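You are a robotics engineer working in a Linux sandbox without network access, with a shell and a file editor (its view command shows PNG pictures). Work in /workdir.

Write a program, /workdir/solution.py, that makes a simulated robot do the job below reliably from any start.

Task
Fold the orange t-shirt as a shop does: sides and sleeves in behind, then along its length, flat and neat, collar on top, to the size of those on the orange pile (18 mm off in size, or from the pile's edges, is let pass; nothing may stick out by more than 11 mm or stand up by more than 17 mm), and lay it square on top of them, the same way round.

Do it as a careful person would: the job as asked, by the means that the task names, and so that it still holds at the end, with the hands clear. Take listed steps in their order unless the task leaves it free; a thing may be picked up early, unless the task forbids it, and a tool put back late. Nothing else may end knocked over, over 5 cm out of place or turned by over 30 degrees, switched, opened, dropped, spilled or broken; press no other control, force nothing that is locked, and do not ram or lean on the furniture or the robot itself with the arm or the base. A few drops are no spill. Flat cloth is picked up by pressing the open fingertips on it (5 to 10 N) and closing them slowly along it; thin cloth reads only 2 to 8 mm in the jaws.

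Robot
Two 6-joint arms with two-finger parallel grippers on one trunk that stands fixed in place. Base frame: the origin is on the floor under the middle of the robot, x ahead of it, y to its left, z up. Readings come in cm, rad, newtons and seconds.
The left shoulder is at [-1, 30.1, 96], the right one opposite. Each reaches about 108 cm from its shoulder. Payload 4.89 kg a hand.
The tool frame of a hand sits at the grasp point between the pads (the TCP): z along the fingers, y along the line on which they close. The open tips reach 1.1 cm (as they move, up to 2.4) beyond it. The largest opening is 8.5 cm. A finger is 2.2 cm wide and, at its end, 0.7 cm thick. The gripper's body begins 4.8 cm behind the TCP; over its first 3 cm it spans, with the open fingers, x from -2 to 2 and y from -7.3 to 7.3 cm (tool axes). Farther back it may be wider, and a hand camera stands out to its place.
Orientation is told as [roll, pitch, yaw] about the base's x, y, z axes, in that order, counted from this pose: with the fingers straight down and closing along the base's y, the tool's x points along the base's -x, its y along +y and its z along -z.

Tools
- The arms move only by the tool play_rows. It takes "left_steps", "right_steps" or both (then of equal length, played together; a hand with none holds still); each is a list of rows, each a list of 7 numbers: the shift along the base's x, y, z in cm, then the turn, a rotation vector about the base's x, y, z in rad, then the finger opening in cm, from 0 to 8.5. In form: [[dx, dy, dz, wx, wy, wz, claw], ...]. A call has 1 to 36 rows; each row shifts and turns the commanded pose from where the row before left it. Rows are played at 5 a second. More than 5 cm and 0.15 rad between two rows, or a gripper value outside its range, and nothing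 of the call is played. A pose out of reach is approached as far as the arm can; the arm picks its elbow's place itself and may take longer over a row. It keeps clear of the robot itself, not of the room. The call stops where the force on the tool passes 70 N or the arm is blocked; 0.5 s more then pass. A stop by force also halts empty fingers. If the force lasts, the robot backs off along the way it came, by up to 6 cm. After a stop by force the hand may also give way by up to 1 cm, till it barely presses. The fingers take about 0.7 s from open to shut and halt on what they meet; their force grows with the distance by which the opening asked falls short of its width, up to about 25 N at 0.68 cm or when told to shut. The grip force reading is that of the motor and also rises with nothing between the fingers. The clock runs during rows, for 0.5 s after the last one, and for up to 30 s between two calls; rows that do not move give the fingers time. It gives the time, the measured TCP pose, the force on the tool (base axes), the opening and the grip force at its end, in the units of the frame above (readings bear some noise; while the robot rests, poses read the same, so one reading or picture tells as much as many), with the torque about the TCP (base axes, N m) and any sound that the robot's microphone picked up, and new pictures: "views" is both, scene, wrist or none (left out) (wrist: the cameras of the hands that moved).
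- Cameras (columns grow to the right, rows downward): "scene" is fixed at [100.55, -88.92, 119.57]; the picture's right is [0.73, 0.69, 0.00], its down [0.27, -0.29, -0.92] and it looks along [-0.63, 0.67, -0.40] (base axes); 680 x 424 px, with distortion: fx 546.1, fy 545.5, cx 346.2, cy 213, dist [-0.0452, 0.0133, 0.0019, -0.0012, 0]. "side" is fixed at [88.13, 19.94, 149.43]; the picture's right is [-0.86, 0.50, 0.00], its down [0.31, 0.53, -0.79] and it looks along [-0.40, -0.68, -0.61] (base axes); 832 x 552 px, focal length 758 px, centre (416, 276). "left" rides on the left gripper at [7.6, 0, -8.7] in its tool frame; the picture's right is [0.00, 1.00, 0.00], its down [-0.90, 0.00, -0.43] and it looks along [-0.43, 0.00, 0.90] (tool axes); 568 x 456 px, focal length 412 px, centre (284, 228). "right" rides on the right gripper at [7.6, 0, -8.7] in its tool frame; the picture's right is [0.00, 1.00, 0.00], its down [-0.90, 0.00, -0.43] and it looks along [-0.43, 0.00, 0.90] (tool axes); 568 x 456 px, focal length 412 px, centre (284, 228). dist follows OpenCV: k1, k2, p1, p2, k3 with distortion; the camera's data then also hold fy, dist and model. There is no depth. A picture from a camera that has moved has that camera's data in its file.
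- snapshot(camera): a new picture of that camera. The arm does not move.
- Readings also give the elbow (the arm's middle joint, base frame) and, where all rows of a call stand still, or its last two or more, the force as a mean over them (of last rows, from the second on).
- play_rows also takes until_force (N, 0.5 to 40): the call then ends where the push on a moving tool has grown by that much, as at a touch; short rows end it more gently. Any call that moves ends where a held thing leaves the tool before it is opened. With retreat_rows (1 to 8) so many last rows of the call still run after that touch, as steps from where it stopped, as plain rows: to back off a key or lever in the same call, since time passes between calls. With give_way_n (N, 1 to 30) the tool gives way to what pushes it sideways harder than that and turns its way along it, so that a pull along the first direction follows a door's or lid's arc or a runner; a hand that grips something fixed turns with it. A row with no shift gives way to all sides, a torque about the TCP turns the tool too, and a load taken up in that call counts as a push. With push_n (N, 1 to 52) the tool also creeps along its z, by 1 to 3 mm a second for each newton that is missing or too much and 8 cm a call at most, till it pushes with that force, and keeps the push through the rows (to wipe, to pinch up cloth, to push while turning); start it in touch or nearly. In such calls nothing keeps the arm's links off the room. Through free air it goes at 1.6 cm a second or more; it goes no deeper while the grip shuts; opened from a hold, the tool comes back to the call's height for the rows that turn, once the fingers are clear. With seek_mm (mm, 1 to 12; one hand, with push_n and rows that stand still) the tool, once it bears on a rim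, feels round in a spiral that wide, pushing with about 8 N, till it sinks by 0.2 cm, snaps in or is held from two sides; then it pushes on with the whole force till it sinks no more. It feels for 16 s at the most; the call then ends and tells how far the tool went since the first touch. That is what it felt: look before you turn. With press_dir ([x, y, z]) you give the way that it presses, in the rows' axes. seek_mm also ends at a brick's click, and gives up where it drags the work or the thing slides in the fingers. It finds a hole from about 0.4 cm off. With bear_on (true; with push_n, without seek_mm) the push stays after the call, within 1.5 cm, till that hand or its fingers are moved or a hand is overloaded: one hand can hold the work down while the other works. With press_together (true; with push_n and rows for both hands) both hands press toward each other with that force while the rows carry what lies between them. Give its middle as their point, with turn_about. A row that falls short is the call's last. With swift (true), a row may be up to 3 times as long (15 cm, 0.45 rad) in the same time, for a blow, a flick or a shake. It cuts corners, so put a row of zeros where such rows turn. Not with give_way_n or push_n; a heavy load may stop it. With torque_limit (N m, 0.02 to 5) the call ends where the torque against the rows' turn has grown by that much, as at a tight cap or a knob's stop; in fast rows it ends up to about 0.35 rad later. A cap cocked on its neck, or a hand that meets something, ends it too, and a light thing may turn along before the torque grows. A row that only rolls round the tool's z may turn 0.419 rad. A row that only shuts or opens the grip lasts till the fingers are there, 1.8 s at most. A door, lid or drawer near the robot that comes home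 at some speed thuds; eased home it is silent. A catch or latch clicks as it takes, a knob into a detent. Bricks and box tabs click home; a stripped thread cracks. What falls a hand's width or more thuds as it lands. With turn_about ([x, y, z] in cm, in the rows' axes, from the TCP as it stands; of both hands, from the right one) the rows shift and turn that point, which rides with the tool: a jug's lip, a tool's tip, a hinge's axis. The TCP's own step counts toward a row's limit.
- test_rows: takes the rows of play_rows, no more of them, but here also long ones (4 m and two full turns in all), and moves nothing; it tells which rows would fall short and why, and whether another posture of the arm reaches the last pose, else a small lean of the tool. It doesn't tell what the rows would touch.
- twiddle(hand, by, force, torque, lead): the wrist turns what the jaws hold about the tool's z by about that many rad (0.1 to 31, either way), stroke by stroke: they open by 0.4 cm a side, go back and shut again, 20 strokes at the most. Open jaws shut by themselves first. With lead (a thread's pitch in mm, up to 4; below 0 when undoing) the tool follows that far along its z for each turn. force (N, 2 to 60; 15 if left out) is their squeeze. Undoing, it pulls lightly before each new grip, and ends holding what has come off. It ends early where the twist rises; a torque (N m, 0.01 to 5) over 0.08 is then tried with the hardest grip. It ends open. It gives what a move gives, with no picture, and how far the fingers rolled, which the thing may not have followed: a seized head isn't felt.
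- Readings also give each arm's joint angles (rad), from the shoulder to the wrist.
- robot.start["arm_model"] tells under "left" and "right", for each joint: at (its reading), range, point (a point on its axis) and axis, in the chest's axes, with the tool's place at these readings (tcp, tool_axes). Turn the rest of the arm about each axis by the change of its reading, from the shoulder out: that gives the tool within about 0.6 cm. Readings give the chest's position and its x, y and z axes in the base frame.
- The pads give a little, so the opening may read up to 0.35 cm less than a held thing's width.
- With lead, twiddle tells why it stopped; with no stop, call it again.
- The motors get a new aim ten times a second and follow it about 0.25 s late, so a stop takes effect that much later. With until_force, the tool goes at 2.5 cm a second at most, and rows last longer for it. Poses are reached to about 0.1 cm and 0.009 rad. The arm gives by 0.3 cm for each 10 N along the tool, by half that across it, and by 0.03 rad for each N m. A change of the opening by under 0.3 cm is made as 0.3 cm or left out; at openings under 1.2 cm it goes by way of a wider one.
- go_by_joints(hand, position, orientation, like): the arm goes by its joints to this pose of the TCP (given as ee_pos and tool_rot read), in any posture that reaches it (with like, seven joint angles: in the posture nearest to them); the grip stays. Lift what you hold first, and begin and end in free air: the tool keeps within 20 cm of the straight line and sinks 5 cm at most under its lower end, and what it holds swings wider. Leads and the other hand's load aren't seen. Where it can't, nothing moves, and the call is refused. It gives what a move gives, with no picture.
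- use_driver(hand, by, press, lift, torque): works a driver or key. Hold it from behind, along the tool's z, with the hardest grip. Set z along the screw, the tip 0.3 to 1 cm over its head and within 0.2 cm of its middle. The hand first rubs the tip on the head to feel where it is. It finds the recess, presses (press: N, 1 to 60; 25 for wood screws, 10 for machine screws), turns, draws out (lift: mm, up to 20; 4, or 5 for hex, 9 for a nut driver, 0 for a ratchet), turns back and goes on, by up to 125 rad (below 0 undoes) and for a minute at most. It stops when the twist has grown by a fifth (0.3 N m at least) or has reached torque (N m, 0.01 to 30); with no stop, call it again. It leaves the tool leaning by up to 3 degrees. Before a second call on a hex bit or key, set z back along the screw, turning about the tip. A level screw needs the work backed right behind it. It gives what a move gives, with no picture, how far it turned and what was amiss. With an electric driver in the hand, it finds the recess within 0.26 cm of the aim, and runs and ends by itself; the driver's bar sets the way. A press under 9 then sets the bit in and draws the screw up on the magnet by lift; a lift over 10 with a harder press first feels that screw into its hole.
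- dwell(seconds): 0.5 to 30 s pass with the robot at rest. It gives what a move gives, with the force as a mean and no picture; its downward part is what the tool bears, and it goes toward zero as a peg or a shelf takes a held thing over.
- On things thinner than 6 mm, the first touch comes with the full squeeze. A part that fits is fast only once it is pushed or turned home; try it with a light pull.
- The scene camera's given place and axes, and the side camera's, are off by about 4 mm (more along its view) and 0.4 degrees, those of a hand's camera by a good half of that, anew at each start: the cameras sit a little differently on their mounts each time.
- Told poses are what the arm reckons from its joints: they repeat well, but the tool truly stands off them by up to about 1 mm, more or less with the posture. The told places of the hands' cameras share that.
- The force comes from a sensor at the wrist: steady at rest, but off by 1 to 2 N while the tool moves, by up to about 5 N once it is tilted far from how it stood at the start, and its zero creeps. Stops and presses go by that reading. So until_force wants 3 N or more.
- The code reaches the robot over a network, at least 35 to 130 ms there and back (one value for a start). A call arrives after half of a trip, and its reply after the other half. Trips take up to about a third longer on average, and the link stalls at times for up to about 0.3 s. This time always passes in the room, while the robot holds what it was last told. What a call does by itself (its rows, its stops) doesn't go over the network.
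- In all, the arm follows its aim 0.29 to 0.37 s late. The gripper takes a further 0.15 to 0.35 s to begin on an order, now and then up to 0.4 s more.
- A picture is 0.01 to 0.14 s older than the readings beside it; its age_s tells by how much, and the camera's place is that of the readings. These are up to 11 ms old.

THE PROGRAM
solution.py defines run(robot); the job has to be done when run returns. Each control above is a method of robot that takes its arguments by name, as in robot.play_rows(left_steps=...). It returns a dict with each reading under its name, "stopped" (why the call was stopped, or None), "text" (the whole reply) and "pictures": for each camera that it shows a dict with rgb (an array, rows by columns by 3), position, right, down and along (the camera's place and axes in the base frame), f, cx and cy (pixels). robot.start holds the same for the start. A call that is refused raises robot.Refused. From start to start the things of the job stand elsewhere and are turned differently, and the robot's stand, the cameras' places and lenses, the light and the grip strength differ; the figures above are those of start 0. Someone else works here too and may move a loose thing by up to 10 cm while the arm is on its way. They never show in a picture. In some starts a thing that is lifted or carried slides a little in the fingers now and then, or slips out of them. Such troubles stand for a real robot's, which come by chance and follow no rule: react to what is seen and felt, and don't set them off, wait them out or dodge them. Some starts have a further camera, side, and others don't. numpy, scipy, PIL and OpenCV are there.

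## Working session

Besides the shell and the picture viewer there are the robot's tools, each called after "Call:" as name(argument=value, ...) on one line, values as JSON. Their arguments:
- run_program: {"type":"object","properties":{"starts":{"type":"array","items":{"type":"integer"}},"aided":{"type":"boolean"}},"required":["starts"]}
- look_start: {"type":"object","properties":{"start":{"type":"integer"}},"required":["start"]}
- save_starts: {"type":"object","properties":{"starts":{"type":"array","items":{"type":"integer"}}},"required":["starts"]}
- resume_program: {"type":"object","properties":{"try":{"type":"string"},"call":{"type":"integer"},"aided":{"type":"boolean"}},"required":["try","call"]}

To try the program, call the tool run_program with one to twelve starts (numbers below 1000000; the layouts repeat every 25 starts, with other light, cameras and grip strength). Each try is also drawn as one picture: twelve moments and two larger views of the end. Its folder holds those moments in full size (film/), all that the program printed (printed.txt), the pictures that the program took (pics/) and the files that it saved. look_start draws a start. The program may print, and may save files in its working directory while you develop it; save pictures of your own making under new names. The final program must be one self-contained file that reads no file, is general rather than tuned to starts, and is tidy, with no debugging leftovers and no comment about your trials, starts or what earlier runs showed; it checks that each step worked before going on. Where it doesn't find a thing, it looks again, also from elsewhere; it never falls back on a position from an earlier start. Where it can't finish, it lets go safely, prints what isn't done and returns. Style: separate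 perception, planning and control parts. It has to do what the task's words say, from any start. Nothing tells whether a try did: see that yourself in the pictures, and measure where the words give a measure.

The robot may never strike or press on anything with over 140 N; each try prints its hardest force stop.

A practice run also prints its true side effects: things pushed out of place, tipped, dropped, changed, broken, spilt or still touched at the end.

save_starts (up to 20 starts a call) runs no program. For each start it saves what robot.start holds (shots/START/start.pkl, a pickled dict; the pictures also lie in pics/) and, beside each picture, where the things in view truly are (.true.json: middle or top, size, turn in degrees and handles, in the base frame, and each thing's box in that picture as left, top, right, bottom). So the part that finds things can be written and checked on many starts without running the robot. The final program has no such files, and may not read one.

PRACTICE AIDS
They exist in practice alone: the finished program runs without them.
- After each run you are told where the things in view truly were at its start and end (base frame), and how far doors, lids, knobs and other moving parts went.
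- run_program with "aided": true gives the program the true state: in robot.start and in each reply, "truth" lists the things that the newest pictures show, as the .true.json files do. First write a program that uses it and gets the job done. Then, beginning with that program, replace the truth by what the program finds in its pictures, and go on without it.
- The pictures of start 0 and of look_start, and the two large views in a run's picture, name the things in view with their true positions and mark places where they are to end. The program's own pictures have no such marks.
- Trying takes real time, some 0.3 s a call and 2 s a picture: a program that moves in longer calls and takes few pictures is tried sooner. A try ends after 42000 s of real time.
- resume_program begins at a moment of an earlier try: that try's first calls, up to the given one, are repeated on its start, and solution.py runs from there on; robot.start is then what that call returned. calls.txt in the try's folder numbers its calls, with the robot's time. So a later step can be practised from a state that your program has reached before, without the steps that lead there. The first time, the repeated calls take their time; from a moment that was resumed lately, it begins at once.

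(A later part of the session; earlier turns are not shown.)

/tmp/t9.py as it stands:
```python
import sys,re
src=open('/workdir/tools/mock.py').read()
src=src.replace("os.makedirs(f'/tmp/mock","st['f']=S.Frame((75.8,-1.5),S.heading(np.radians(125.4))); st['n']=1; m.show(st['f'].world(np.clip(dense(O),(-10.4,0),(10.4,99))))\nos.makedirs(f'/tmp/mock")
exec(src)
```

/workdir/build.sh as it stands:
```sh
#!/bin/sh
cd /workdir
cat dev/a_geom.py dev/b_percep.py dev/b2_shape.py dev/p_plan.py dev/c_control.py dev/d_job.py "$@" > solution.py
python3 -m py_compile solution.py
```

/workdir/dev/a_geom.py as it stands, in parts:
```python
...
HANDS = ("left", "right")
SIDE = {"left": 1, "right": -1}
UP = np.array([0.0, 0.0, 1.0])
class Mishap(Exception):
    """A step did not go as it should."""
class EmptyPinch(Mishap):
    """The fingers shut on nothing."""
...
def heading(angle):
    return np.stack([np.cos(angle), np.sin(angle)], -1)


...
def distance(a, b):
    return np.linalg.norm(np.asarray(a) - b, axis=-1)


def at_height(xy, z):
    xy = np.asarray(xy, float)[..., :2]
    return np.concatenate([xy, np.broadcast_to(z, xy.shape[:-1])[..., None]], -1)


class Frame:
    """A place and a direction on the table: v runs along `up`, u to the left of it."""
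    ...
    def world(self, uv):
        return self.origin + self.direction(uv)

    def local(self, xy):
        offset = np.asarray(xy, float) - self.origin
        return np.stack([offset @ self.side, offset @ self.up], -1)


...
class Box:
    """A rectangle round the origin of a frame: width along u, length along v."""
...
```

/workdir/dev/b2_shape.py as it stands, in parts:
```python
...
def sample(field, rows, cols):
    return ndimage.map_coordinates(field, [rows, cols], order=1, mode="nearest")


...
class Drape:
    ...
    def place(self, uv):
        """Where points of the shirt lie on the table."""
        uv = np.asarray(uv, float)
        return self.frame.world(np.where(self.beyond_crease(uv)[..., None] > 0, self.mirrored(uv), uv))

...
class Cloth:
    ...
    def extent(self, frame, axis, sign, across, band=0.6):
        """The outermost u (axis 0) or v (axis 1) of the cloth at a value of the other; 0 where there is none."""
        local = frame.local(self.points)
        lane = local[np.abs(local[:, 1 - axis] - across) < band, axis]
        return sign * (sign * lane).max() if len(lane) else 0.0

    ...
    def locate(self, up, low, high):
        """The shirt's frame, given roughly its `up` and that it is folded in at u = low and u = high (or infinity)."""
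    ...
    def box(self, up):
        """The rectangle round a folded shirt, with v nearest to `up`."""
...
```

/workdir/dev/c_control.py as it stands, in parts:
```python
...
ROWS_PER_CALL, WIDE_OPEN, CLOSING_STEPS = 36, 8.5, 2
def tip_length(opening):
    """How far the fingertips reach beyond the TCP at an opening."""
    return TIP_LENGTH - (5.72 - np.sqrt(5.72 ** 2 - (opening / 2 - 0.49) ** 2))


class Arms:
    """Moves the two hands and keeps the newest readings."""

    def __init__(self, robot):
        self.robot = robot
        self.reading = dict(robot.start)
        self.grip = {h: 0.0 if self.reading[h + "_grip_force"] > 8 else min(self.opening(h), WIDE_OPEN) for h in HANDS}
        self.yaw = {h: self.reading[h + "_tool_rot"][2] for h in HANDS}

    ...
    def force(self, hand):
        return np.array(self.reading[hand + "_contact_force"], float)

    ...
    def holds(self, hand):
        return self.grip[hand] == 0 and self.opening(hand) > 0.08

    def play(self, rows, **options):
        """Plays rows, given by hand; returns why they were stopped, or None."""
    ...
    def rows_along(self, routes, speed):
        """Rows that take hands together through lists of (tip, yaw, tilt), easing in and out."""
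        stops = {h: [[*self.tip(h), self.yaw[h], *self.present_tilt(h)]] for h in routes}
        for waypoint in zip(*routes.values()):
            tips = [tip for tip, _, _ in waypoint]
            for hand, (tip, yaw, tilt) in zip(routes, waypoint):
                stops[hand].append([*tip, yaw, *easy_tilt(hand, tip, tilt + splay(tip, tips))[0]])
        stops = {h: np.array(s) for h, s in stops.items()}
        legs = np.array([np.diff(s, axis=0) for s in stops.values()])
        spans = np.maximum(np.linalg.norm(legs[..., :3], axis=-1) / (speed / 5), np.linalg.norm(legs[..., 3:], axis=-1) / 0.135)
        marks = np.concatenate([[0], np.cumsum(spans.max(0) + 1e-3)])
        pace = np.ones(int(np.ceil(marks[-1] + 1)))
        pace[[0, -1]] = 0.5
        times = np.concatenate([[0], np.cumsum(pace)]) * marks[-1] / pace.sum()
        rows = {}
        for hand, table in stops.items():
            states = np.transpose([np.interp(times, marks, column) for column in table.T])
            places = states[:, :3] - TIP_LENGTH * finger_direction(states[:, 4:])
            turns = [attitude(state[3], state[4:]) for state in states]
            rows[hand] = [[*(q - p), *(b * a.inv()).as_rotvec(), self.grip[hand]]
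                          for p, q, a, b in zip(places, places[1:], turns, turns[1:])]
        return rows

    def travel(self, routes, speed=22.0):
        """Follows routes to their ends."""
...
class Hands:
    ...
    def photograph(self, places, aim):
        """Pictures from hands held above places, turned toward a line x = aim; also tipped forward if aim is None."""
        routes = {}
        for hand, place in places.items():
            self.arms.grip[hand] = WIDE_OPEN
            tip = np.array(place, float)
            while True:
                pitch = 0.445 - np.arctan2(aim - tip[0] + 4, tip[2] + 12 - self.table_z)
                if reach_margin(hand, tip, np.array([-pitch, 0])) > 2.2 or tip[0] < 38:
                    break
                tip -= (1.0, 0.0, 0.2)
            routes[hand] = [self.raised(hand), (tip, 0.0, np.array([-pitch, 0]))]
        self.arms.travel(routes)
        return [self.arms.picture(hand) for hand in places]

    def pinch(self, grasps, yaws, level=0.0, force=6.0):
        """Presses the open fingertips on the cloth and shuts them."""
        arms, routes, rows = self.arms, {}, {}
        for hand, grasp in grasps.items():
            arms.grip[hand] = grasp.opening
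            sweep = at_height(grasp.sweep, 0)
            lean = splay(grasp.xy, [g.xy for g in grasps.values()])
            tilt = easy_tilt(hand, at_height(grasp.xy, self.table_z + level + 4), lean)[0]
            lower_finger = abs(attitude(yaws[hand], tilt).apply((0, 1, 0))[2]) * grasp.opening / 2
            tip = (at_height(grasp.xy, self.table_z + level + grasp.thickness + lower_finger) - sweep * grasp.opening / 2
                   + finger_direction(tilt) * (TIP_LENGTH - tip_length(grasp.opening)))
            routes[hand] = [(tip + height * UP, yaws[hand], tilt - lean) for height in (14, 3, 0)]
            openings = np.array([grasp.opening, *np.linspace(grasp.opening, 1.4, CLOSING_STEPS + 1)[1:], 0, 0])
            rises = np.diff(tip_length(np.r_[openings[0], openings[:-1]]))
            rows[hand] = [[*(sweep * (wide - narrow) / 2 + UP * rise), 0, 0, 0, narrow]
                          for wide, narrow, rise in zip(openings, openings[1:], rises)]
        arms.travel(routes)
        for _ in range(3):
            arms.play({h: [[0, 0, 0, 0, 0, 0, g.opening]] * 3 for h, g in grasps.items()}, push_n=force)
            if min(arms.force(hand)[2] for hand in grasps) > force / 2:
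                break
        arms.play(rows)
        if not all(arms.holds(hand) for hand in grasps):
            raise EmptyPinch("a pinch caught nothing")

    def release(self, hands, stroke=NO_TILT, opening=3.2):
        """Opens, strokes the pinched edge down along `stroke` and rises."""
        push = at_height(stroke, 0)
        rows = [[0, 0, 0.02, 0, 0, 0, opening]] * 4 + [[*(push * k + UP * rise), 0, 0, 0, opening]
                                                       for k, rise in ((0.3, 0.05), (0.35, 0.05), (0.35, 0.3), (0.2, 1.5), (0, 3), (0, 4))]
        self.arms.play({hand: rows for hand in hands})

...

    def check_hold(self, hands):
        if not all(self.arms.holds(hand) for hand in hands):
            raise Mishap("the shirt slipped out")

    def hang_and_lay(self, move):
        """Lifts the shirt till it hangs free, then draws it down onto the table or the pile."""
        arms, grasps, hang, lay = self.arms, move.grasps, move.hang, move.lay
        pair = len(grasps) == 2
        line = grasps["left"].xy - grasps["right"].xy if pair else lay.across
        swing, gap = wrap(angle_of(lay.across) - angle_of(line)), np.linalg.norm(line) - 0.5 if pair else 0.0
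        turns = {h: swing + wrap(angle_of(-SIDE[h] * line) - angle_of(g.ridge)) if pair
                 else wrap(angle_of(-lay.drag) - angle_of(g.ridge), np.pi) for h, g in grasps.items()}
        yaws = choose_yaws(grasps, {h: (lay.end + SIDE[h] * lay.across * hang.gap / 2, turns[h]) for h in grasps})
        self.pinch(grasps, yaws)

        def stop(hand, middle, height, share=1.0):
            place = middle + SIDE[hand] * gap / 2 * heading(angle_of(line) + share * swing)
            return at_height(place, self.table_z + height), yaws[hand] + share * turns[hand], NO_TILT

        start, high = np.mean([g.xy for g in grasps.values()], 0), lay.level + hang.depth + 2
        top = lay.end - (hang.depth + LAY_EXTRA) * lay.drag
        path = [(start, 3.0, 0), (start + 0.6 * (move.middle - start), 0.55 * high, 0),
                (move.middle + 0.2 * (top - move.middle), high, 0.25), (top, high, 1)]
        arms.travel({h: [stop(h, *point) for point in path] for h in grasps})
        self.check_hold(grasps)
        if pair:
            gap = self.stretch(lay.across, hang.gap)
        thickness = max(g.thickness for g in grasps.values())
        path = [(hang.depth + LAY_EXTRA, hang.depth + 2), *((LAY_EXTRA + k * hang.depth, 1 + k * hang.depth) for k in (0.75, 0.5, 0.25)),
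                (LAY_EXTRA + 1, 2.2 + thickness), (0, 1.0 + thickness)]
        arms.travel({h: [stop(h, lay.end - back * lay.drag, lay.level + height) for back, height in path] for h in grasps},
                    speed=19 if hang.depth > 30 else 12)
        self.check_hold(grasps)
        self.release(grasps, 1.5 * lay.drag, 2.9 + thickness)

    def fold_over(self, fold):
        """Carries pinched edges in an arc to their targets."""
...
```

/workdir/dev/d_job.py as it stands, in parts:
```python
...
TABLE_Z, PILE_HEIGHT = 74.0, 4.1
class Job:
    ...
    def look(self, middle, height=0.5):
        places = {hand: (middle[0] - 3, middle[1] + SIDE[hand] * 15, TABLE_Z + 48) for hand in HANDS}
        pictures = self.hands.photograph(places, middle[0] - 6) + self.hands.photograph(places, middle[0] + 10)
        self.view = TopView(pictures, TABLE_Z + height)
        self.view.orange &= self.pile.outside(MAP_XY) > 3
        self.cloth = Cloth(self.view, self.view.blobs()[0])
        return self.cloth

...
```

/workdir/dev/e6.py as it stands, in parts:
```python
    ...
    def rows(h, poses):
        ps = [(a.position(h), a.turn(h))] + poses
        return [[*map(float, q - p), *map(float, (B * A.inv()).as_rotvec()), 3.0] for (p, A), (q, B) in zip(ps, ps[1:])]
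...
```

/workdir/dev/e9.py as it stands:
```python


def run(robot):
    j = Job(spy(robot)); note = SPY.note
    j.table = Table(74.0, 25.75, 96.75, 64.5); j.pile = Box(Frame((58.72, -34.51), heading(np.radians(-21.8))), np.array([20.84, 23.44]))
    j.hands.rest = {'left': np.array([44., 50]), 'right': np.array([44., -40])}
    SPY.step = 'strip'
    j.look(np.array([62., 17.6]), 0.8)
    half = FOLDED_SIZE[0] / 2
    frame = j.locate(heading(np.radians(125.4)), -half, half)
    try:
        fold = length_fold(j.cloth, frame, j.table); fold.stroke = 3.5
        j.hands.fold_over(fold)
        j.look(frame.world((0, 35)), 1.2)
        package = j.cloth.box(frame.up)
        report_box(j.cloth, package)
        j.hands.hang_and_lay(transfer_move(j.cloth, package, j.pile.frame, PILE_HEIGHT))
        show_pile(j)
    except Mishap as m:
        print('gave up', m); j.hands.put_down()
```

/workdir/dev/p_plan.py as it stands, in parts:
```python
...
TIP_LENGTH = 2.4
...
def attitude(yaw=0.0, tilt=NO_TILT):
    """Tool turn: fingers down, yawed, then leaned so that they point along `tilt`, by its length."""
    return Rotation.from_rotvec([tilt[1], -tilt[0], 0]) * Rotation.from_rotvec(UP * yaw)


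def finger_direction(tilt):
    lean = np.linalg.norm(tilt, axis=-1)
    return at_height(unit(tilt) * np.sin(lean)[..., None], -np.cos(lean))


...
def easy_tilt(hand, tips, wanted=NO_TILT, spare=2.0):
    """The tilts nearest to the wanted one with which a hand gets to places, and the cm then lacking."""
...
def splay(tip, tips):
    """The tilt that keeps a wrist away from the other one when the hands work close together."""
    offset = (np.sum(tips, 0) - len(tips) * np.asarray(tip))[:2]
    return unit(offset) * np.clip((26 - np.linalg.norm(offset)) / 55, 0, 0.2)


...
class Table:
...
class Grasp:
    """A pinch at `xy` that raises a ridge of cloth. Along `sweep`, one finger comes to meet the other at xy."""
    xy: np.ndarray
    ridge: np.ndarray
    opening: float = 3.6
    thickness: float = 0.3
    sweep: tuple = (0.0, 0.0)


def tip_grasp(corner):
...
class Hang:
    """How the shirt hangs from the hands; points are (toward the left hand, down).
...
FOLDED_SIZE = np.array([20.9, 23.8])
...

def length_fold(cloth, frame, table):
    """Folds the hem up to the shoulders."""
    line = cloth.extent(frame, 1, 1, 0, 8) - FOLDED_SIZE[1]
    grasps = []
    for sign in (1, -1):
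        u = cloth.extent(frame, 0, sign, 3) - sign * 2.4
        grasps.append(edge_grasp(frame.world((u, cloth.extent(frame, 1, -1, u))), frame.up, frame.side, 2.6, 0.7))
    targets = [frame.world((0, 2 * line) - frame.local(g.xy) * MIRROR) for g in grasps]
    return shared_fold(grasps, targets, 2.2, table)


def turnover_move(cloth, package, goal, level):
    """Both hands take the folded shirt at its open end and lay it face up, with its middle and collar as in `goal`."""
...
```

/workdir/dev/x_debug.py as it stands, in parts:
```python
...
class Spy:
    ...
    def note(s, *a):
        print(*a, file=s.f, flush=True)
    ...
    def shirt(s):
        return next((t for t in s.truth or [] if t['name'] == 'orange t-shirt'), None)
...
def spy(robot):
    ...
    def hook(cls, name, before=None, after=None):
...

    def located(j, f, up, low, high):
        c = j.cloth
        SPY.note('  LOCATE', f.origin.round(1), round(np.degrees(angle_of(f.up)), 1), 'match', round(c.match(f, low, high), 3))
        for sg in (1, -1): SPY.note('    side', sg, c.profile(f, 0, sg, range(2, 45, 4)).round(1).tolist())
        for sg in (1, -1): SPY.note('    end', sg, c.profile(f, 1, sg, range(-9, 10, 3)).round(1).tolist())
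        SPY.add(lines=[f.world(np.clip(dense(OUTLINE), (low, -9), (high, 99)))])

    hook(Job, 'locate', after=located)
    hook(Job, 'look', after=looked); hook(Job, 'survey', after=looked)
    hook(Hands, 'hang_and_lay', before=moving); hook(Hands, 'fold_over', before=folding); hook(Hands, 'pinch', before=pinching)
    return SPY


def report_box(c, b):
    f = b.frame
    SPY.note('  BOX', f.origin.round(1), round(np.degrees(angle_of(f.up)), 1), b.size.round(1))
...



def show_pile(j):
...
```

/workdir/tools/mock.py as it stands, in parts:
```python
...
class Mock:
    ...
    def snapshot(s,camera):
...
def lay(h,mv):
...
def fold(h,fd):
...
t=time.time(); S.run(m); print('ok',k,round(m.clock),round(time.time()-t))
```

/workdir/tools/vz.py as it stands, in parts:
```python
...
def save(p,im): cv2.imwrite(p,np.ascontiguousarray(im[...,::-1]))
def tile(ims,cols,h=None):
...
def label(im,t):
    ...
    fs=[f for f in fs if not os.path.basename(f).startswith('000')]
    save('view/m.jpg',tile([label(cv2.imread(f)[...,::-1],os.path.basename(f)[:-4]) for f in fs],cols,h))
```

View /workdir/runs/012_start26/film.png

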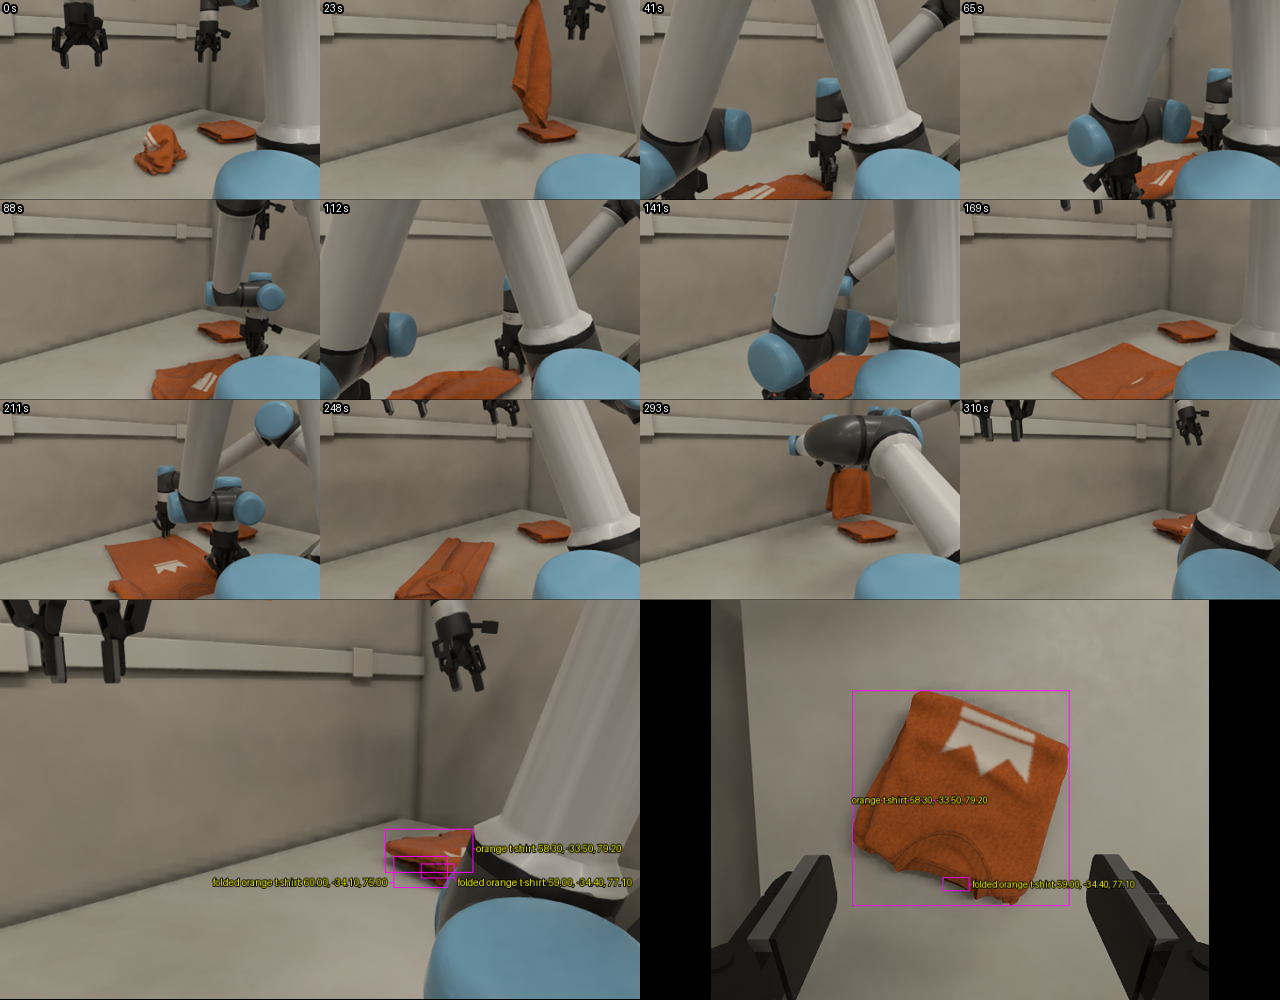

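```bash
cd /workdir && ls runs/012_start26/pics | tail -12; cat > tools/endview.py <<'E'
import sys,glob,json; sys.path.insert(0,'tools')
from vz import *
# endview.py runs... : package, placed, scene and side crops
ims=[]
def crop(im,cx,cy,half,size=390):
    im=np.pad(im,((400,400),(400,400),(0,0))); cx,cy=int(cx)+400,int(cy)+400
    return cv2.resize(im[cy-half:cy+half,cx-half:cx+half],(size,size),interpolation=cv2.INTER_CUBIC)
def blob(im,which):
    r,g=im[...,0].astype(int),im[...,1].astype(int); m=(r-g>0.25*(r+g))&(r>40)
    n,lab,st,ce=cv2.connectedComponentsWithStats(cv2.morphologyEx(m.astype(np.uint8),cv2.MORPH_CLOSE,np.ones((5,5)))); ok=[i for i in range(1,n) if st[i,4]>600]
    if not ok: return None
    i=min(ok,key=lambda i:ce[i,0]) if which=='left' else max(ok,key=lambda i:st[i,4]); return st[i,0]+st[i,2]//2,st[i,1]+st[i,3]//2,int(max(st[i,2],st[i,3])*.6)
for d in sys.argv[1:]:
    tag=d.rstrip('/').split('/')[-1].replace('_start','/')
    fs=sorted(glob.glob(d+'/raw*fold.png'))[-1:]+sorted(glob.glob(d+'/top*placed.png'))[-1:]+sorted(glob.glob(d+'/pics/*scene.png'))[-1:]+sorted(glob.glob(d+'/pics/*side.png'))[1:][-1:]
    row=[]
    for f in fs:
        im=cv2.imread(f)[...,::-1]; b=blob(im,'left' if 'raw' in f else 'big')
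        if b: row.append(label(crop(im,b[0],b[1],76 if 'pics' not in f else b[2]),tag+' '+os.path.basename(f)[:-4]))
    ims+=row+[np.zeros((390,390,3),np.uint8)]*(4-len(row))
save('view/m.jpg',tile(ims,4))
E
python3 tools/endview.py runs/012_start26
```

```text
153_left.json
153_left.png
154_right.json
154_right.png
157_left.json
157_left.png
158_right.json
158_right.png
169_right.json
169_right.png
170_scene.json
170_scene.png
```

View /workdir/view/m.jpg

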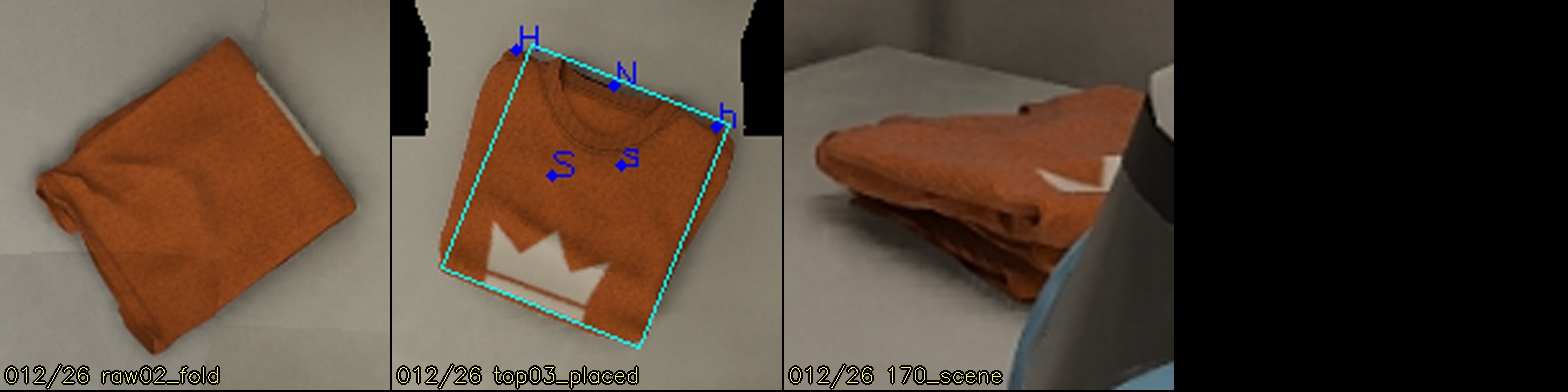

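```bash
cd /workdir && python3 - <<'E'
p='dev/c_control.py'; s=open(p).read()
old=s[s.index("            sweep = at_height(grasp.sweep, 0)\n"):s.index("        arms.travel(routes)\n        for _ in range(3):\n            arms.play({h: [[0, 0, 0, 0, 0, 0, g.opening]]")]
new='''            lean = splay(grasp.xy, [g.xy for g in grasps.values()])
            dip = np.array(grasp.sweep) * 0.7 * max(grasp.thickness - 0.4, 0) / grasp.opening
            tilt = easy_tilt(hand, at_height(grasp.xy, self.table_z + level + 4), lean + dip)[0]
            closing = attitude(yaws[hand], tilt).apply((0, 1, 0))
            sweep = closing * np.sign(closing[:2] @ grasp.sweep)
            tip = at_height(grasp.xy, self.table_z + level + grasp.thickness + max(-sweep[2], 0) * grasp.opening)
            tip += finger_direction(tilt) * (TIP_LENGTH - tip_length(grasp.opening)) - sweep * grasp.opening / 2
            tip[2] += abs(closing[2]) * grasp.opening / 2 * (not sweep.any())
            routes[hand] = [(tip + height * UP, yaws[hand], tilt - lean) for height in (14, 3, 0)]
            openings = np.array([grasp.opening, *np.linspace(grasp.opening, 1.4, CLOSING_STEPS + 1)[1:], 0, 0])
            rises = np.diff(tip_length(np.r_[openings[0], openings[:-1]]))
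            rows[hand] = [[*(sweep * (wide - narrow) / 2 + UP * rise), 0, 0, 0, narrow]
                          for wide, narrow, rise in zip(openings, openings[1:], rises)]
'''
s=s.replace(old,new)
s=s.replace("tip = at_height(grasp.xy, self.table_z + level + grasp.thickness + max(-sweep[2], 0) * grasp.opening)","tip = at_height(grasp.xy, self.table_z + level + grasp.thickness + max(sweep[2] * grasp.opening - grasp.thickness, 0))")
s=s.replace('''        self.check_hold(grasps)
        if pair:
            gap''','''        self.check_hold(grasps)
        self.hanging()
        if pair:
            gap''')
s=s.replace('''    def check_hold(''','''    def hanging(self):
        pass

    def check_hold(''')
open(p,'w').write(s)
p='dev/p_plan.py'; s=open(p).read()
s=s.replace('''    line = cloth.extent(frame, 1, 1, 0, 8) - FOLDED_SIZE[1]
''','''    line = (cloth.extent(frame, 1, 1, 0, 8) - HEM_SHORT) / 2
''')
s=s.replace("def length_fold(","HEM_SHORT = 3.0\n\n\ndef length_fold(")
open(p,'w').write(s)
p='dev/x_debug.py'; s=open(p).read()
s=s.replace("    hook(Job, 'locate'","    hook(Hands, 'hanging', after=lambda h, r: SPY.step in ('transfer', 'turnover') and [SPY.snapshot(camera=c) for c in SPY.start['pictures'] if c == 'side' or c == 'scene' or 0] if SPY.start['pictures'] else SPY.snapshot(camera='scene'))\n    hook(Job, 'locate'")
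s=s.replace("lambda h, r: SPY.step in ('transfer', 'turnover') and [SPY.snapshot(camera=c) for c in SPY.start['pictures'] if c == 'side' or c == 'scene' or 0] if SPY.start['pictures'] else SPY.snapshot(camera='scene'))","lambda h, r: SPY.step in ('transfer', 'turnover') and SPY.snapshot(camera='scene'))")
open(p,'w').write(s)
E
sed -i 's/transfer_move(j.cloth/turnover_move(j.cloth/' dev/e9.py; ./build.sh dev/x_debug.py dev/e9.py && python3 /tmp/t9.py 1 && grep -v snap /tmp/mock/m_start1/log.txt | cut -c1-220 | tail -16
```

```text
ok 1 50 2
    end 1 [10.2, 11.9, 11.5, 10.8, 11.6, 11.8, 10.0]
    end -1 [-11.7, -11.8, -11.9, -11.8, -11.8, -11.8, -11.9]
MOVE turnover end [ 65.5 -37.2] drag [ 0.93 -0.37] cost 0.0
#18 [2s] t=29.4 n=23   L[56.8,39.4,77.0] [0.13,-0.19,-2.54] F[0,0,np.int64(6)] o4.5 g0 R[43.4,29.7,77.0] [-0.12,-0.19,0.63] F[0,0,np.int64(6)] o4.5 g0
#19 [2s] t=30.6 n=3 {'push_n': 6.0}  L[56.8,39.4,77.0] [0.13,-0.19,-2.54] F[0,0,np.int64(6)] o4.5 g0 R[43.4,29.7,77.0] [-0.12,-0.19,0.63] F[0,0,np.int64(6)] o4.5 g0
#20 [2s] t=32.0 n=4   L[58.1,37.6,77.5] [0.13,-0.19,-2.54] F[0,0,np.int64(6)] o0.3 g40 R[44.7,27.8,77.5] [-0.12,-0.19,0.63] F[0,0,np.int64(6)] o0.3 g40
#21 [2s] t=36.6 n=20   L[47.9,-21.4,101.7] [0.0,-0.19,-1.95] F[0,0,np.int64(0)] o0.3 g40 R[41.8,-36.5,101.7] [-0.0,-0.19,1.19] F[0,0,np.int64(0)] o0.3 g40
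#23 [2s] t=40.0 n=14   L[68.3,-29.2,82.6] [0.14,-0.25,-1.97] F[0,0,np.int64(6)] o0.3 g40 R[62.4,-45.0,82.7] [-0.0,-0.18,1.19] F[0,0,np.int64(6)] o0.3 g40
#24 [2s] t=42.6 n=10   L[70.0,-29.8,91.6] [0.14,-0.25,-1.97] F[0,0,np.int64(0)] o4.1 g0 R[64.0,-45.6,91.6] [-0.0,-0.18,1.19] F[0,0,np.int64(0)] o4.1 g0
#25 [2s] t=47.6 n=22   L[44.0,50.0,118.4] [-0.0,-0.0,-0.0] F[0,0,np.int64(0)] o4.1 g0
#26 [2s] t=50.4 n=11   R[57.5,-34.5,116.3] [-0.0,0.33,-0.0] F[0,0,np.int64(0)] o8.5 g0
  BOX [ 58.7 -34.5] -21.8 [20.8 23.4]
    side 1 [10.1, 10.1, 10.0, 10.0, 10.0, 10.0, 10.0, 10.0, 10.0, 9.9, 10.0]
    side -1 [-10.1, -10.2, -10.1, -10.2, -10.1, -10.1, -10.1, -10.1, -10.1, -10.1, -10.2]
    end 1 [11.3, 11.3, 11.1, 11.2, 11.2, 11.2, 11.2]
    end -1 [-13.0, -13.0, -13.0, -13.0, -13.0, -13.0, -13.0]
```

Call:
resume_program(try="011_start26", call=111, aided=true)

```text
start 26: the program ran to its end; ended at 308 s after 29 calls; force stops 0; side effects: none; picture: runs/013_start26/film.png
truly, at the start (base frame, cm): orange t-shirt middle [61.3, 6.3, 77.5], its own corners (two of the hem, then the upper outer ends) [[53.9, 9.4, 74.2], [61.6, 8.5, 74.1], [59.4, -3.6, 74.1], [58.1, 15.2, 74.3]], the middle of its top edge [68.2, -1.8, 74.2], 17% lying open; folded orange t-shirt middle [59.0, -34.4, 77.1], turned -112.0 degrees; folded orange t-shirt middle [60.0, -34.1, 75.0], turned -115.0 degrees
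truly, at the end (base frame, cm): orange t-shirt middle [49.6, -27.3, 76.5], its own corners (two of the hem, then the upper outer ends) [[68.8, -34.3, 80.1], [66.0, -44.5, 80.2], [44.3, -18.7, 75.3], [37.7, -24.6, 75.2]], the middle of its top edge [34.5, -14.1, 74.2], 52% lying open; folded orange t-shirt middle [59.0, -34.4, 77.1], turned -112.0 degrees; folded orange t-shirt middle [60.0, -34.1, 75.0], turned -115.0 degrees
```

```bash
cd /workdir; grep -v snap runs/013_start26/log.txt | cut -c1-330 | tail -n +10; python3 tools/endview.py runs/013_start26
```

```text
FOLD {'left': (array([81.3,  5.1]), array([57.5, 38.6])), 'right': (array([67.6, -4.1]), array([44.3, 28.7]))}
#7 [11s] t=259.3 n=23   L[82.8,3.6,76.8] [-0.06,-0.17,-2.52] F[0.9,-0.3,0.6] o3.87 g0.1 R[68.5,-6.0,76.8] [0.05,-0.18,0.61] F[-0.3,-0.8,0.5] o3.95 g0.1
#8 [24s] t=260.7 n=3 {'push_n': 6.0}  L[82.8,3.6,76.6] [-0.06,-0.17,-2.52] F[1.3,0.3,6.6] o3.93 g0.6 R[68.5,-6.0,76.5] [0.05,-0.18,0.61] F[-0.8,-1.6,5.4] o3.95 g0.4
#9 [41s] t=262.2 n=4   L[81.7,5.1,76.8] [-0.06,-0.17,-2.52] F[1.1,-2.2,5.2] o0.47 g27.5 R[67.5,-4.3,76.8] [0.05,-0.18,0.61] F[1.2,-2.0,5.6] o0.57 g26.8
#10 [89s] t=266.8 n=19   L[57.8,39.0,78.4] [0.0,-0.18,-2.52] F[0.5,-0.7,3.0] o0.44 g27.0 R[43.8,28.4,78.4] [0.0,-0.17,0.61] F[0.2,-0.6,1.0] o0.57 g26.6
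#11 [118s] t=270.1 n=10   L[55.4,42.4,87.2] [0.0,-0.18,-2.52] F[-0.1,-0.4,-0.3] o3.25 g0.1 R[41.4,31.8,87.3] [0.0,-0.17,0.61] F[0.1,-0.5,-0.6] o3.25 g0.0
#12 [121s] t=275.3 n=22   L[53.6,42.0,124.2] [0.0,0.43,0.0] F[1.5,-0.2,-1.1] o8.53 g0.0 R[44.3,11.9,122.5] [-0.0,0.28,0.0] F[0.6,0.4,0.5] o8.53 g0.0
#15 [122s] t=276.8 n=3   L[52.9,42.0,124.3] [0.0,0.17,-0.0] F[0.7,0.3,0.0] o8.48 g0.0 R[48.8,12.0,123.6] [-0.0,0.1,0.0] F[0.6,-0.3,0.1] o8.53 g0.1
  truth 2 fold {'own_corners': [[51.7, 38.7, 74.7], [43.9, 33.3, 74.5], [57.8, 30.8, 75.2], [50.4, 26.2, 75.1]], 'neck': [49.3, 36.9, 74.2], 'top_z': 77.7, 'lies_open': 0.28, 'corners': [[40.3, 30.4, 75.6], [53.3, 12.7, 75.4], [70.4, 25.4, 75.7], [56.5, 42.3, 76.6]]}
  LOOK 2 fold flat 0.508 creased 0.628 area 488 face_up None 
  BOX [54.9 28. ] 125.3 [21.2 24.6]
    side 1 [10.4, 10.4, 10.4, 10.5, 10.6, 10.6, 10.6, 10.7, 10.8, 10.9, 10.9]
    side -1 [-10.7, -10.7, -10.5, -10.4, -10.4, -10.5, -10.6, -10.6, -10.8, -10.6, -9.9]
    end 1 [11.4, 11.7, 10.7, 10.5, 11.2, 12.1, 10.4]
    end -1 [-11.5, -11.8, -12.0, -12.2, -12.3, -12.2, -12.1]
MOVE turnover end [ 66.1 -37.5] drag [ 0.93 -0.37] cost 0.0
#18 [131s] t=282.7 n=23   L[55.4,41.6,77.1] [0.14,-0.18,-2.54] F[0.0,-1.2,0.2] o4.52 g0.1 R[42.3,31.4,77.0] [-0.11,-0.18,0.62] F[-0.6,-0.9,0.9] o4.52 g0.2
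#19 [145s] t=284.1 n=3 {'push_n': 6.0}  L[55.3,41.6,76.6] [0.14,-0.18,-2.54] F[-1.0,-0.8,5.9] o4.52 g0.5 R[42.4,31.4,76.8] [-0.11,-0.18,0.62] F[-1.0,0.4,2.0] o4.55 g0.3
#20 [159s] t=285.4 n=3 {'push_n': 6.0}  L[55.3,41.6,76.6] [0.14,-0.18,-2.54] F[-0.5,-0.8,5.7] o4.52 g0.9 R[42.4,31.4,76.6] [-0.12,-0.18,0.63] F[-0.9,-0.4,5.1] o4.55 g1.3
#21 [190s] t=287.6 n=4   L[56.6,39.7,77.1] [0.14,-0.18,-2.53] F[-1.1,0.3,4.5] o0.47 g26.6 R[43.6,29.6,77.2] [-0.12,-0.18,0.63] F[-1.0,0.8,3.9] o0.44 g26.7
#22 [243s] t=292.5 n=20   L[47.5,-21.3,102.5] [0.0,-0.19,-1.96] F[-0.1,0.2,-0.3] o0.47 g26.5 R[41.4,-36.5,102.5] [0.0,-0.19,1.18] F[0.4,0.2,0.2] o0.44 g27.0
#24 [285s] t=296.3 n=15   L[69.1,-29.3,82.7] [0.13,-0.25,-1.97] F[-1.0,-0.2,0.8] o0.47 g26.4 R[63.2,-45.3,82.6] [0.0,-0.18,1.19] F[-0.6,0.4,-0.3] o0.44 g26.8
#25 [309s] t=299.6 n=10   L[70.6,-29.8,89.6] [0.14,-0.25,-1.97] F[-0.5,-1.1,-0.1] o4.08 g0.1 R[64.8,-45.9,91.6] [0.0,-0.18,1.19] F[0.2,-0.6,-0.4] o4.11 g0.0 left hand out of reach, approached as far as the arm can: row 10 (row 10: joint 3 at its end (1 is at the shoulder); short by 2.0 cm and 0.0 rad)
#26 [311s] t=304.8 n=22   L[43.9,49.9,118.4] [0.0,0.0,0.0] F[-0.4,-0.7,0.8] o4.08 g0.0
#27 [312s] t=307.8 n=11   R[57.5,-34.6,116.3] [-0.0,0.33,-0.0] F[1.1,-0.4,0.4] o8.53 g0.1
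  truth 3 placed {'own_corners': [[68.8, -34.3, 80.1], [66.0, -44.5, 80.2], [44.3, -18.7, 75.3], [37.7, -24.6, 75.2]], 'neck': [34.5, -14.1, 74.2], 'top_z': 80.4, 'lies_open': 0.52, 'corners': [[28.0, -22.7, 74.9], [65.5, -48.3, 78.5], [73.7, -29.6, 79.2], [42.5, -7.5, 74.8]]}
  BOX [ 58.7 -34.5] -21.8 [20.8 23.4]
    side 1 [12.2, 12.0, 11.8, 11.5, 11.4, 11.4, 11.3, 11.2, 11.0, 10.5, 10.2]
    side -1 [-8.8, -8.9, -9.4, -9.6, -9.8, -10.0, -10.1, -10.2, -10.4, -10.7, -10.4]
    end 1 [11.2, 11.3, 11.4, 11.4, 11.5, 11.8, 11.8]
    end -1 [-10.6, -18.3, -26.1, -27.3, -28.5, -29.5, -27.9]
  true corners in pile frame [[-0.4, -32.9], [-10.3, 11.4], [10.1, 12.1], [19.1, -25.1]] neck [ 10.  -30.1] 74.2 top 80.4
```

View /workdir/view/m.jpg

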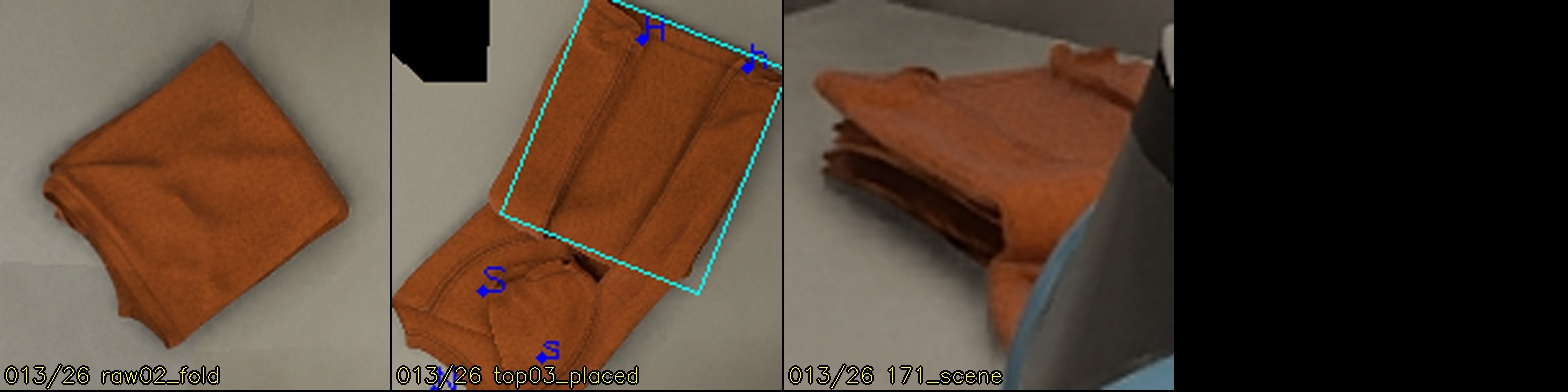

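```bash
cd /workdir && python3 - <<'E'
import sys; sys.path.insert(0,'tools')
from vz import *
a=cv2.imread('runs/012_start26/film/10_293s.png')[...,::-1]; print(a.shape)
import glob
b=cv2.imread(sorted(glob.glob('runs/013_start26/pics/*scene.png'))[-2])[...,::-1]
c=cv2.imread('runs/012_start26/pics/169_right.png')[...,::-1]
h,w=a.shape[:2]
save('view/m.jpg',tile([cv2.resize(a[int(.3*h):int(.8*h),int(.5*w):int(.82*w)],(520,520),interpolation=cv2.INTER_CUBIC),cv2.resize(b[:424,130:554],(520,520)),cv2.resize(c[70:370,130:430],(520,520),interpolation=cv2.INTER_CUBIC)],3))
E
```

```text
(400, 640, 3)
```

View /workdir/view/m.jpg

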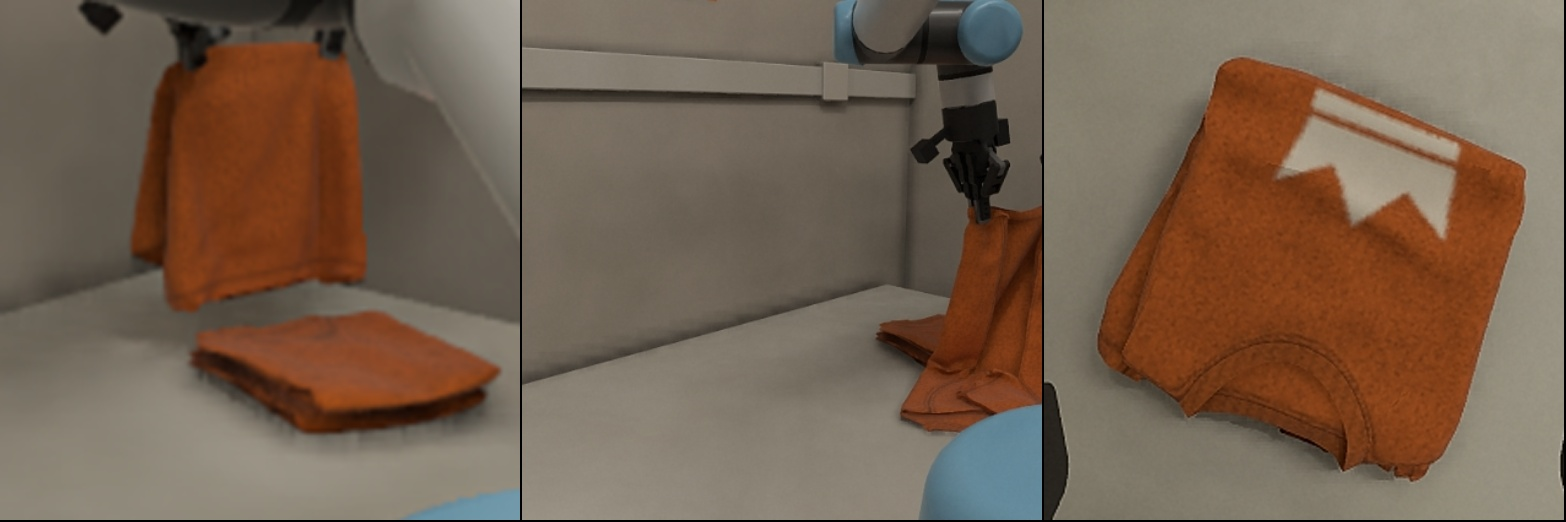

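```bash
cd /workdir && python3 - <<'E'
p='dev/c_control.py'; s=open(p).read()
old=s[s.index("    def pinch(self"):s.index("    def release(self")]
new='''    def pinch_poses(self, hand, grasp, yaw, lean, openings):
        """The tool's (tip, yaw, tilt) at each opening while the pinning finger stays in its place."""
        poses = []
        for opening in openings:
            dip = np.array(grasp.sweep) * min(grasp.dip / max(opening, 0.9), 0.3)
            tilt = easy_tilt(hand, at_height(grasp.xy, self.table_z + 4), lean)[0] + dip
            closing = attitude(yaw, tilt).apply((0, 1, 0))
            sweep = closing * np.sign(closing[:2] @ grasp.sweep)
            tip = at_height(grasp.xy, self.table_z + grasp.thickness) - sweep * opening / 2
            poses.append((tip + finger_direction(tilt) * (TIP_LENGTH - tip_length(opening)), tilt, abs(closing[2]) * opening / 2))
        rise = max(self.table_z + 0.1 + poses[0][2] - poses[0][0][2] + TIP_LENGTH - tip_length(openings[0]), 0)
        return [(tip + rise * UP, yaw, tilt) for tip, tilt, _ in poses]

    def pinch(self, grasps, yaws, force=6.0):
        """Presses the open fingertips on the cloth and shuts them."""
        arms, routes, rows = self.arms, {}, {}
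        for hand, grasp in grasps.items():
            arms.grip[hand] = grasp.opening
            lean = splay(grasp.xy, [g.xy for g in grasps.values()])
            openings = [*np.linspace(grasp.opening, 1.4, CLOSING_STEPS + 1), 0, 0]
            poses = self.pinch_poses(hand, grasp, yaws[hand], lean, np.maximum(openings, grasp.thickness))
            tip, yaw, tilt = poses[0]
            routes[hand] = [(tip + height * UP, yaw, tilt - lean) for height in (14, 3, 0)]
            rows[hand] = rows_through(poses, openings[1:])
        arms.travel(routes)
        for _ in range(3):
            arms.play({h: [[0, 0, 0, 0, 0, 0, g.opening]] * 3 for h, g in grasps.items()}, push_n=force)
            if min(arms.force(hand)[2] for hand in grasps) > force / 2:
                break
        arms.play(rows)
        if not all(arms.holds(hand) for hand in grasps):
            raise EmptyPinch("a pinch caught nothing")

'''
s=s.replace(old,new)
s=s.replace('''            places = states[:, :3] - TIP_LENGTH * finger_direction(states[:, 4:])
            turns = [attitude(state[3], state[4:]) for state in states]
            rows[hand] = [[*(q - p), *(b * a.inv()).as_rotvec(), self.grip[hand]]
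                          for p, q, a, b in zip(places, places[1:], turns, turns[1:])]
''','''            rows[hand] = rows_through([(s[:3], s[3], s[4:]) for s in states], itertools.repeat(self.grip[hand]))
''')
s=s.replace('''class Arms:''','''def rows_through(poses, openings):
    """The rows that lead through poses given as (place of the shut fingertips, yaw, tilt)."""
    places = [tip - TIP_LENGTH * finger_direction(tilt) for tip, _, tilt in poses]
    turns = [attitude(yaw, tilt) for _, yaw, tilt in poses]
    return [[*(q - p), *(b * a.inv()).as_rotvec(), opening]
            for p, q, a, b, opening in zip(places, places[1:], turns, turns[1:], openings)]


class Arms:''')
s=s.replace("        self.pinch(grasps, yaws)\n\n        def stop","        self.pinch(grasps, yaws, 6.0 + 4 * (max(g.thickness for g in grasps.values()) > 0.9))\n\n        def stop")
open(p,'w').write(s)
p='dev/p_plan.py'; s=open(p).read()
s=s.replace("    sweep: tuple = (0.0, 0.0)\n","    sweep: tuple = (0.0, 0.0)\n    dip: float = 0.0\n")
open(p,'w').write(s)
E
cat > dev/e9.py <<'E'


def run(robot):
    global CLOSING_STEPS
    import os, random
    j = Job(spy(robot)); note = SPY.note
    note('cwd', os.getcwd(), os.getpid(), time.ctime())
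    j.table = Table(74.0, 25.75, 96.75, 64.5); j.pile = Box(Frame((58.72, -34.51), heading(np.radians(-21.8))), np.array([20.84, 23.44]))
    j.hands.rest = {'left': np.array([44., 50]), 'right': np.array([44., -40])}
    SPY.step = 'strip'
    j.look(np.array([62., 17.6]), 0.8)
    half = FOLDED_SIZE[0] / 2
    frame = j.locate(heading(np.radians(125.4)), -half, half)
    try:
        fold = length_fold(j.cloth, frame, j.table); fold.stroke = 3.5
        j.hands.fold_over(fold)
        j.look(frame.world((0, 35)), 1.2)
        package = j.cloth.box(frame.up)
        report_box(j.cloth, package)
        f = package.frame
        move = turnover_move(j.cloth, package, j.pile.frame, PILE_HEIGHT)
        CLOSING_STEPS = 5
        variants = random.SystemRandom().sample(['friction', 'scoop'], 2)
        note('variants', variants)
        for hand, v in zip(HANDS, variants):
            u = -SIDE[hand] * (package.size[0] / 2 - 2.0)
            edge = j.cloth.extent(f, 1, 1, u)
            if v == 'friction':
                move.grasps[hand] = Grasp(f.world((u, edge - 5.4)), SIDE[hand] * f.side, 3.8, 1.0, -f.up)
            else:
                move.grasps[hand] = Grasp(f.world((u, edge - 4.2)), SIDE[hand] * f.side, 5.2, 1.0, -f.up, 0.45)
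        held = f.local([g.xy for g in move.grasps.values()]).mean(0)[1]
        move.hang = Hang(distance(*[g.xy for g in move.grasps.values()]), np.array([(0, 0), (0, held + package.size[1] / 2)]))
        move.lay.end = j.pile.frame.world((0, held))

        def hanging():
            SPY.snapshot(camera='scene'); t = SPY.shirt(); note('hanging', t)
            if t['neck'][2] < 80: raise Mishap('lower half not caught')
        j.hands.hanging = hanging
        j.hands.hang_and_lay(move)
        show_pile(j)
    except Mishap as m:
        print('gave up', m)
E
./build.sh dev/x_debug.py dev/e9.py && python3 /tmp/t9.py 1; grep -v snap /tmp/mock/m_start1/log.txt | cut -c1-220 | tail -7
```

```text
variants ['scoop', 'friction']
MOVE turnover end [ 63.7 -36.5] drag [ 0.93 -0.37] cost 0.0
#18 [2s] t=29.4 n=23   L[57.9,38.8,77.1] [0.1,-0.16,-2.53] F[0,0,np.int64(6)] o5.2 g0 R[44.7,26.9,77.2] [0.02,-0.16,0.61] F[0,0,np.int64(6)] o3.8 g0
#19 [2s] t=30.6 n=3 {'push_n': 10.0}  L[57.9,38.8,77.1] [0.1,-0.16,-2.53] F[0,0,np.int64(6)] o5.2 g0 R[44.7,26.9,77.2] [0.02,-0.16,0.61] F[0,0,np.int64(6)] o3.8 g0
#20 [2s] t=32.6 n=7   L[58.9,37.6,77.5] [0.32,-0.16,-2.55] F[0,0,np.int64(6)] o0.3 g40 R[45.4,25.7,77.4] [0.02,-0.16,0.61] F[0,0,np.int64(6)] o0.3 g40
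#21 [2s] t=37.4 n=21   L[48.1,-20.9,99.8] [0.0,-0.17,-1.95] F[0,0,np.int64(0)] o0.3 g40 R[41.6,-37.0,99.8] [-0.0,-0.17,1.19] F[0,0,np.int64(0)] o0.3 g40
hanging NoneTraceback (most recent call last):
  File "/tmp/t9.py", line 4, in <module>
    exec(src)
    ~~~~^^^^^
  File "<string>", line 71, in <module>
  File "/workdir/solution.py", line 1316, in run
    j.hands.hang_and_lay(move)
    ~~~~~~~~~~~~~~~~~~~~^^^^^^
  File "/workdir/solution.py", line 1223, in new
    r = old(self, *a, **k)
  File "<string>", line 58, in lay
  File "/workdir/solution.py", line 1049, in hang_and_lay
    self.hanging()
    ~~~~~~~~~~~~^^
  File "/workdir/solution.py", line 1314, in hanging
    if t['neck'][2] < 80: raise Mishap('lower half not caught')
       ~^^^^^^^^
TypeError: 'NoneType' object is not subscriptable
```

Call:
resume_program(try="011_start26", call=111, aided=true)

```text
start 26: the program ran to its end; ended at 307 s after 28 calls; force stops 0; side effects: none; picture: runs/014_start26/film.png
truly, at the start (base frame, cm): orange t-shirt middle [61.3, 6.3, 77.5], its own corners (two of the hem, then the upper outer ends) [[53.9, 9.4, 74.2], [61.6, 8.5, 74.1], [59.4, -3.6, 74.1], [58.1, 15.2, 74.3]], the middle of its top edge [68.2, -1.8, 74.2], 17% lying open; folded orange t-shirt middle [59.0, -34.4, 77.1], turned -112.0 degrees; folded orange t-shirt middle [60.0, -34.1, 75.0], turned -115.0 degrees
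truly, at the end (base frame, cm): orange t-shirt middle [53.5, -36.6, 80.2], its own corners (two of the hem, then the upper outer ends) [[62.3, -22.9, 77.1], [66.2, -42.7, 80.2], [55.4, -32.2, 82.4], [54.8, -39.6, 81.3]], the middle of its top edge [53.8, -45.2, 81.1], 29% lying open; folded orange t-shirt middle [59.0, -34.4, 77.1], turned -112.0 degrees; folded orange t-shirt middle [60.0, -34.1, 75.0], turned -115.0 degrees
```

Call:
resume_program(try="011_start26", call=111, aided=true)

```text
start 26: the program ran to its end; ended at 309 s after 30 calls; force stops 0; side effects: none; picture: runs/015_start26/film.png
truly, at the start (base frame, cm): orange t-shirt middle [61.3, 6.3, 77.5], its own corners (two of the hem, then the upper outer ends) [[53.9, 9.4, 74.2], [61.6, 8.5, 74.1], [59.4, -3.6, 74.1], [58.1, 15.2, 74.3]], the middle of its top edge [68.2, -1.8, 74.2], 17% lying open; folded orange t-shirt middle [59.0, -34.4, 77.1], turned -112.0 degrees; folded orange t-shirt middle [60.0, -34.1, 75.0], turned -115.0 degrees
truly, at the end (base frame, cm): orange t-shirt middle [57.4, -34.5, 79.3], its own corners (two of the hem, then the upper outer ends) [[69.0, -35.1, 79.8], [64.0, -42.5, 81.0], [58.2, -31.2, 79.6], [56.1, -38.8, 79.3]], the middle of its top edge [66.8, -37.5, 78.9], 30% lying open; folded orange t-shirt middle [59.9, -34.8, 77.1], turned -112.0 degrees; folded orange t-shirt middle [60.9, -34.5, 75.0], turned -115.0 degrees
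```

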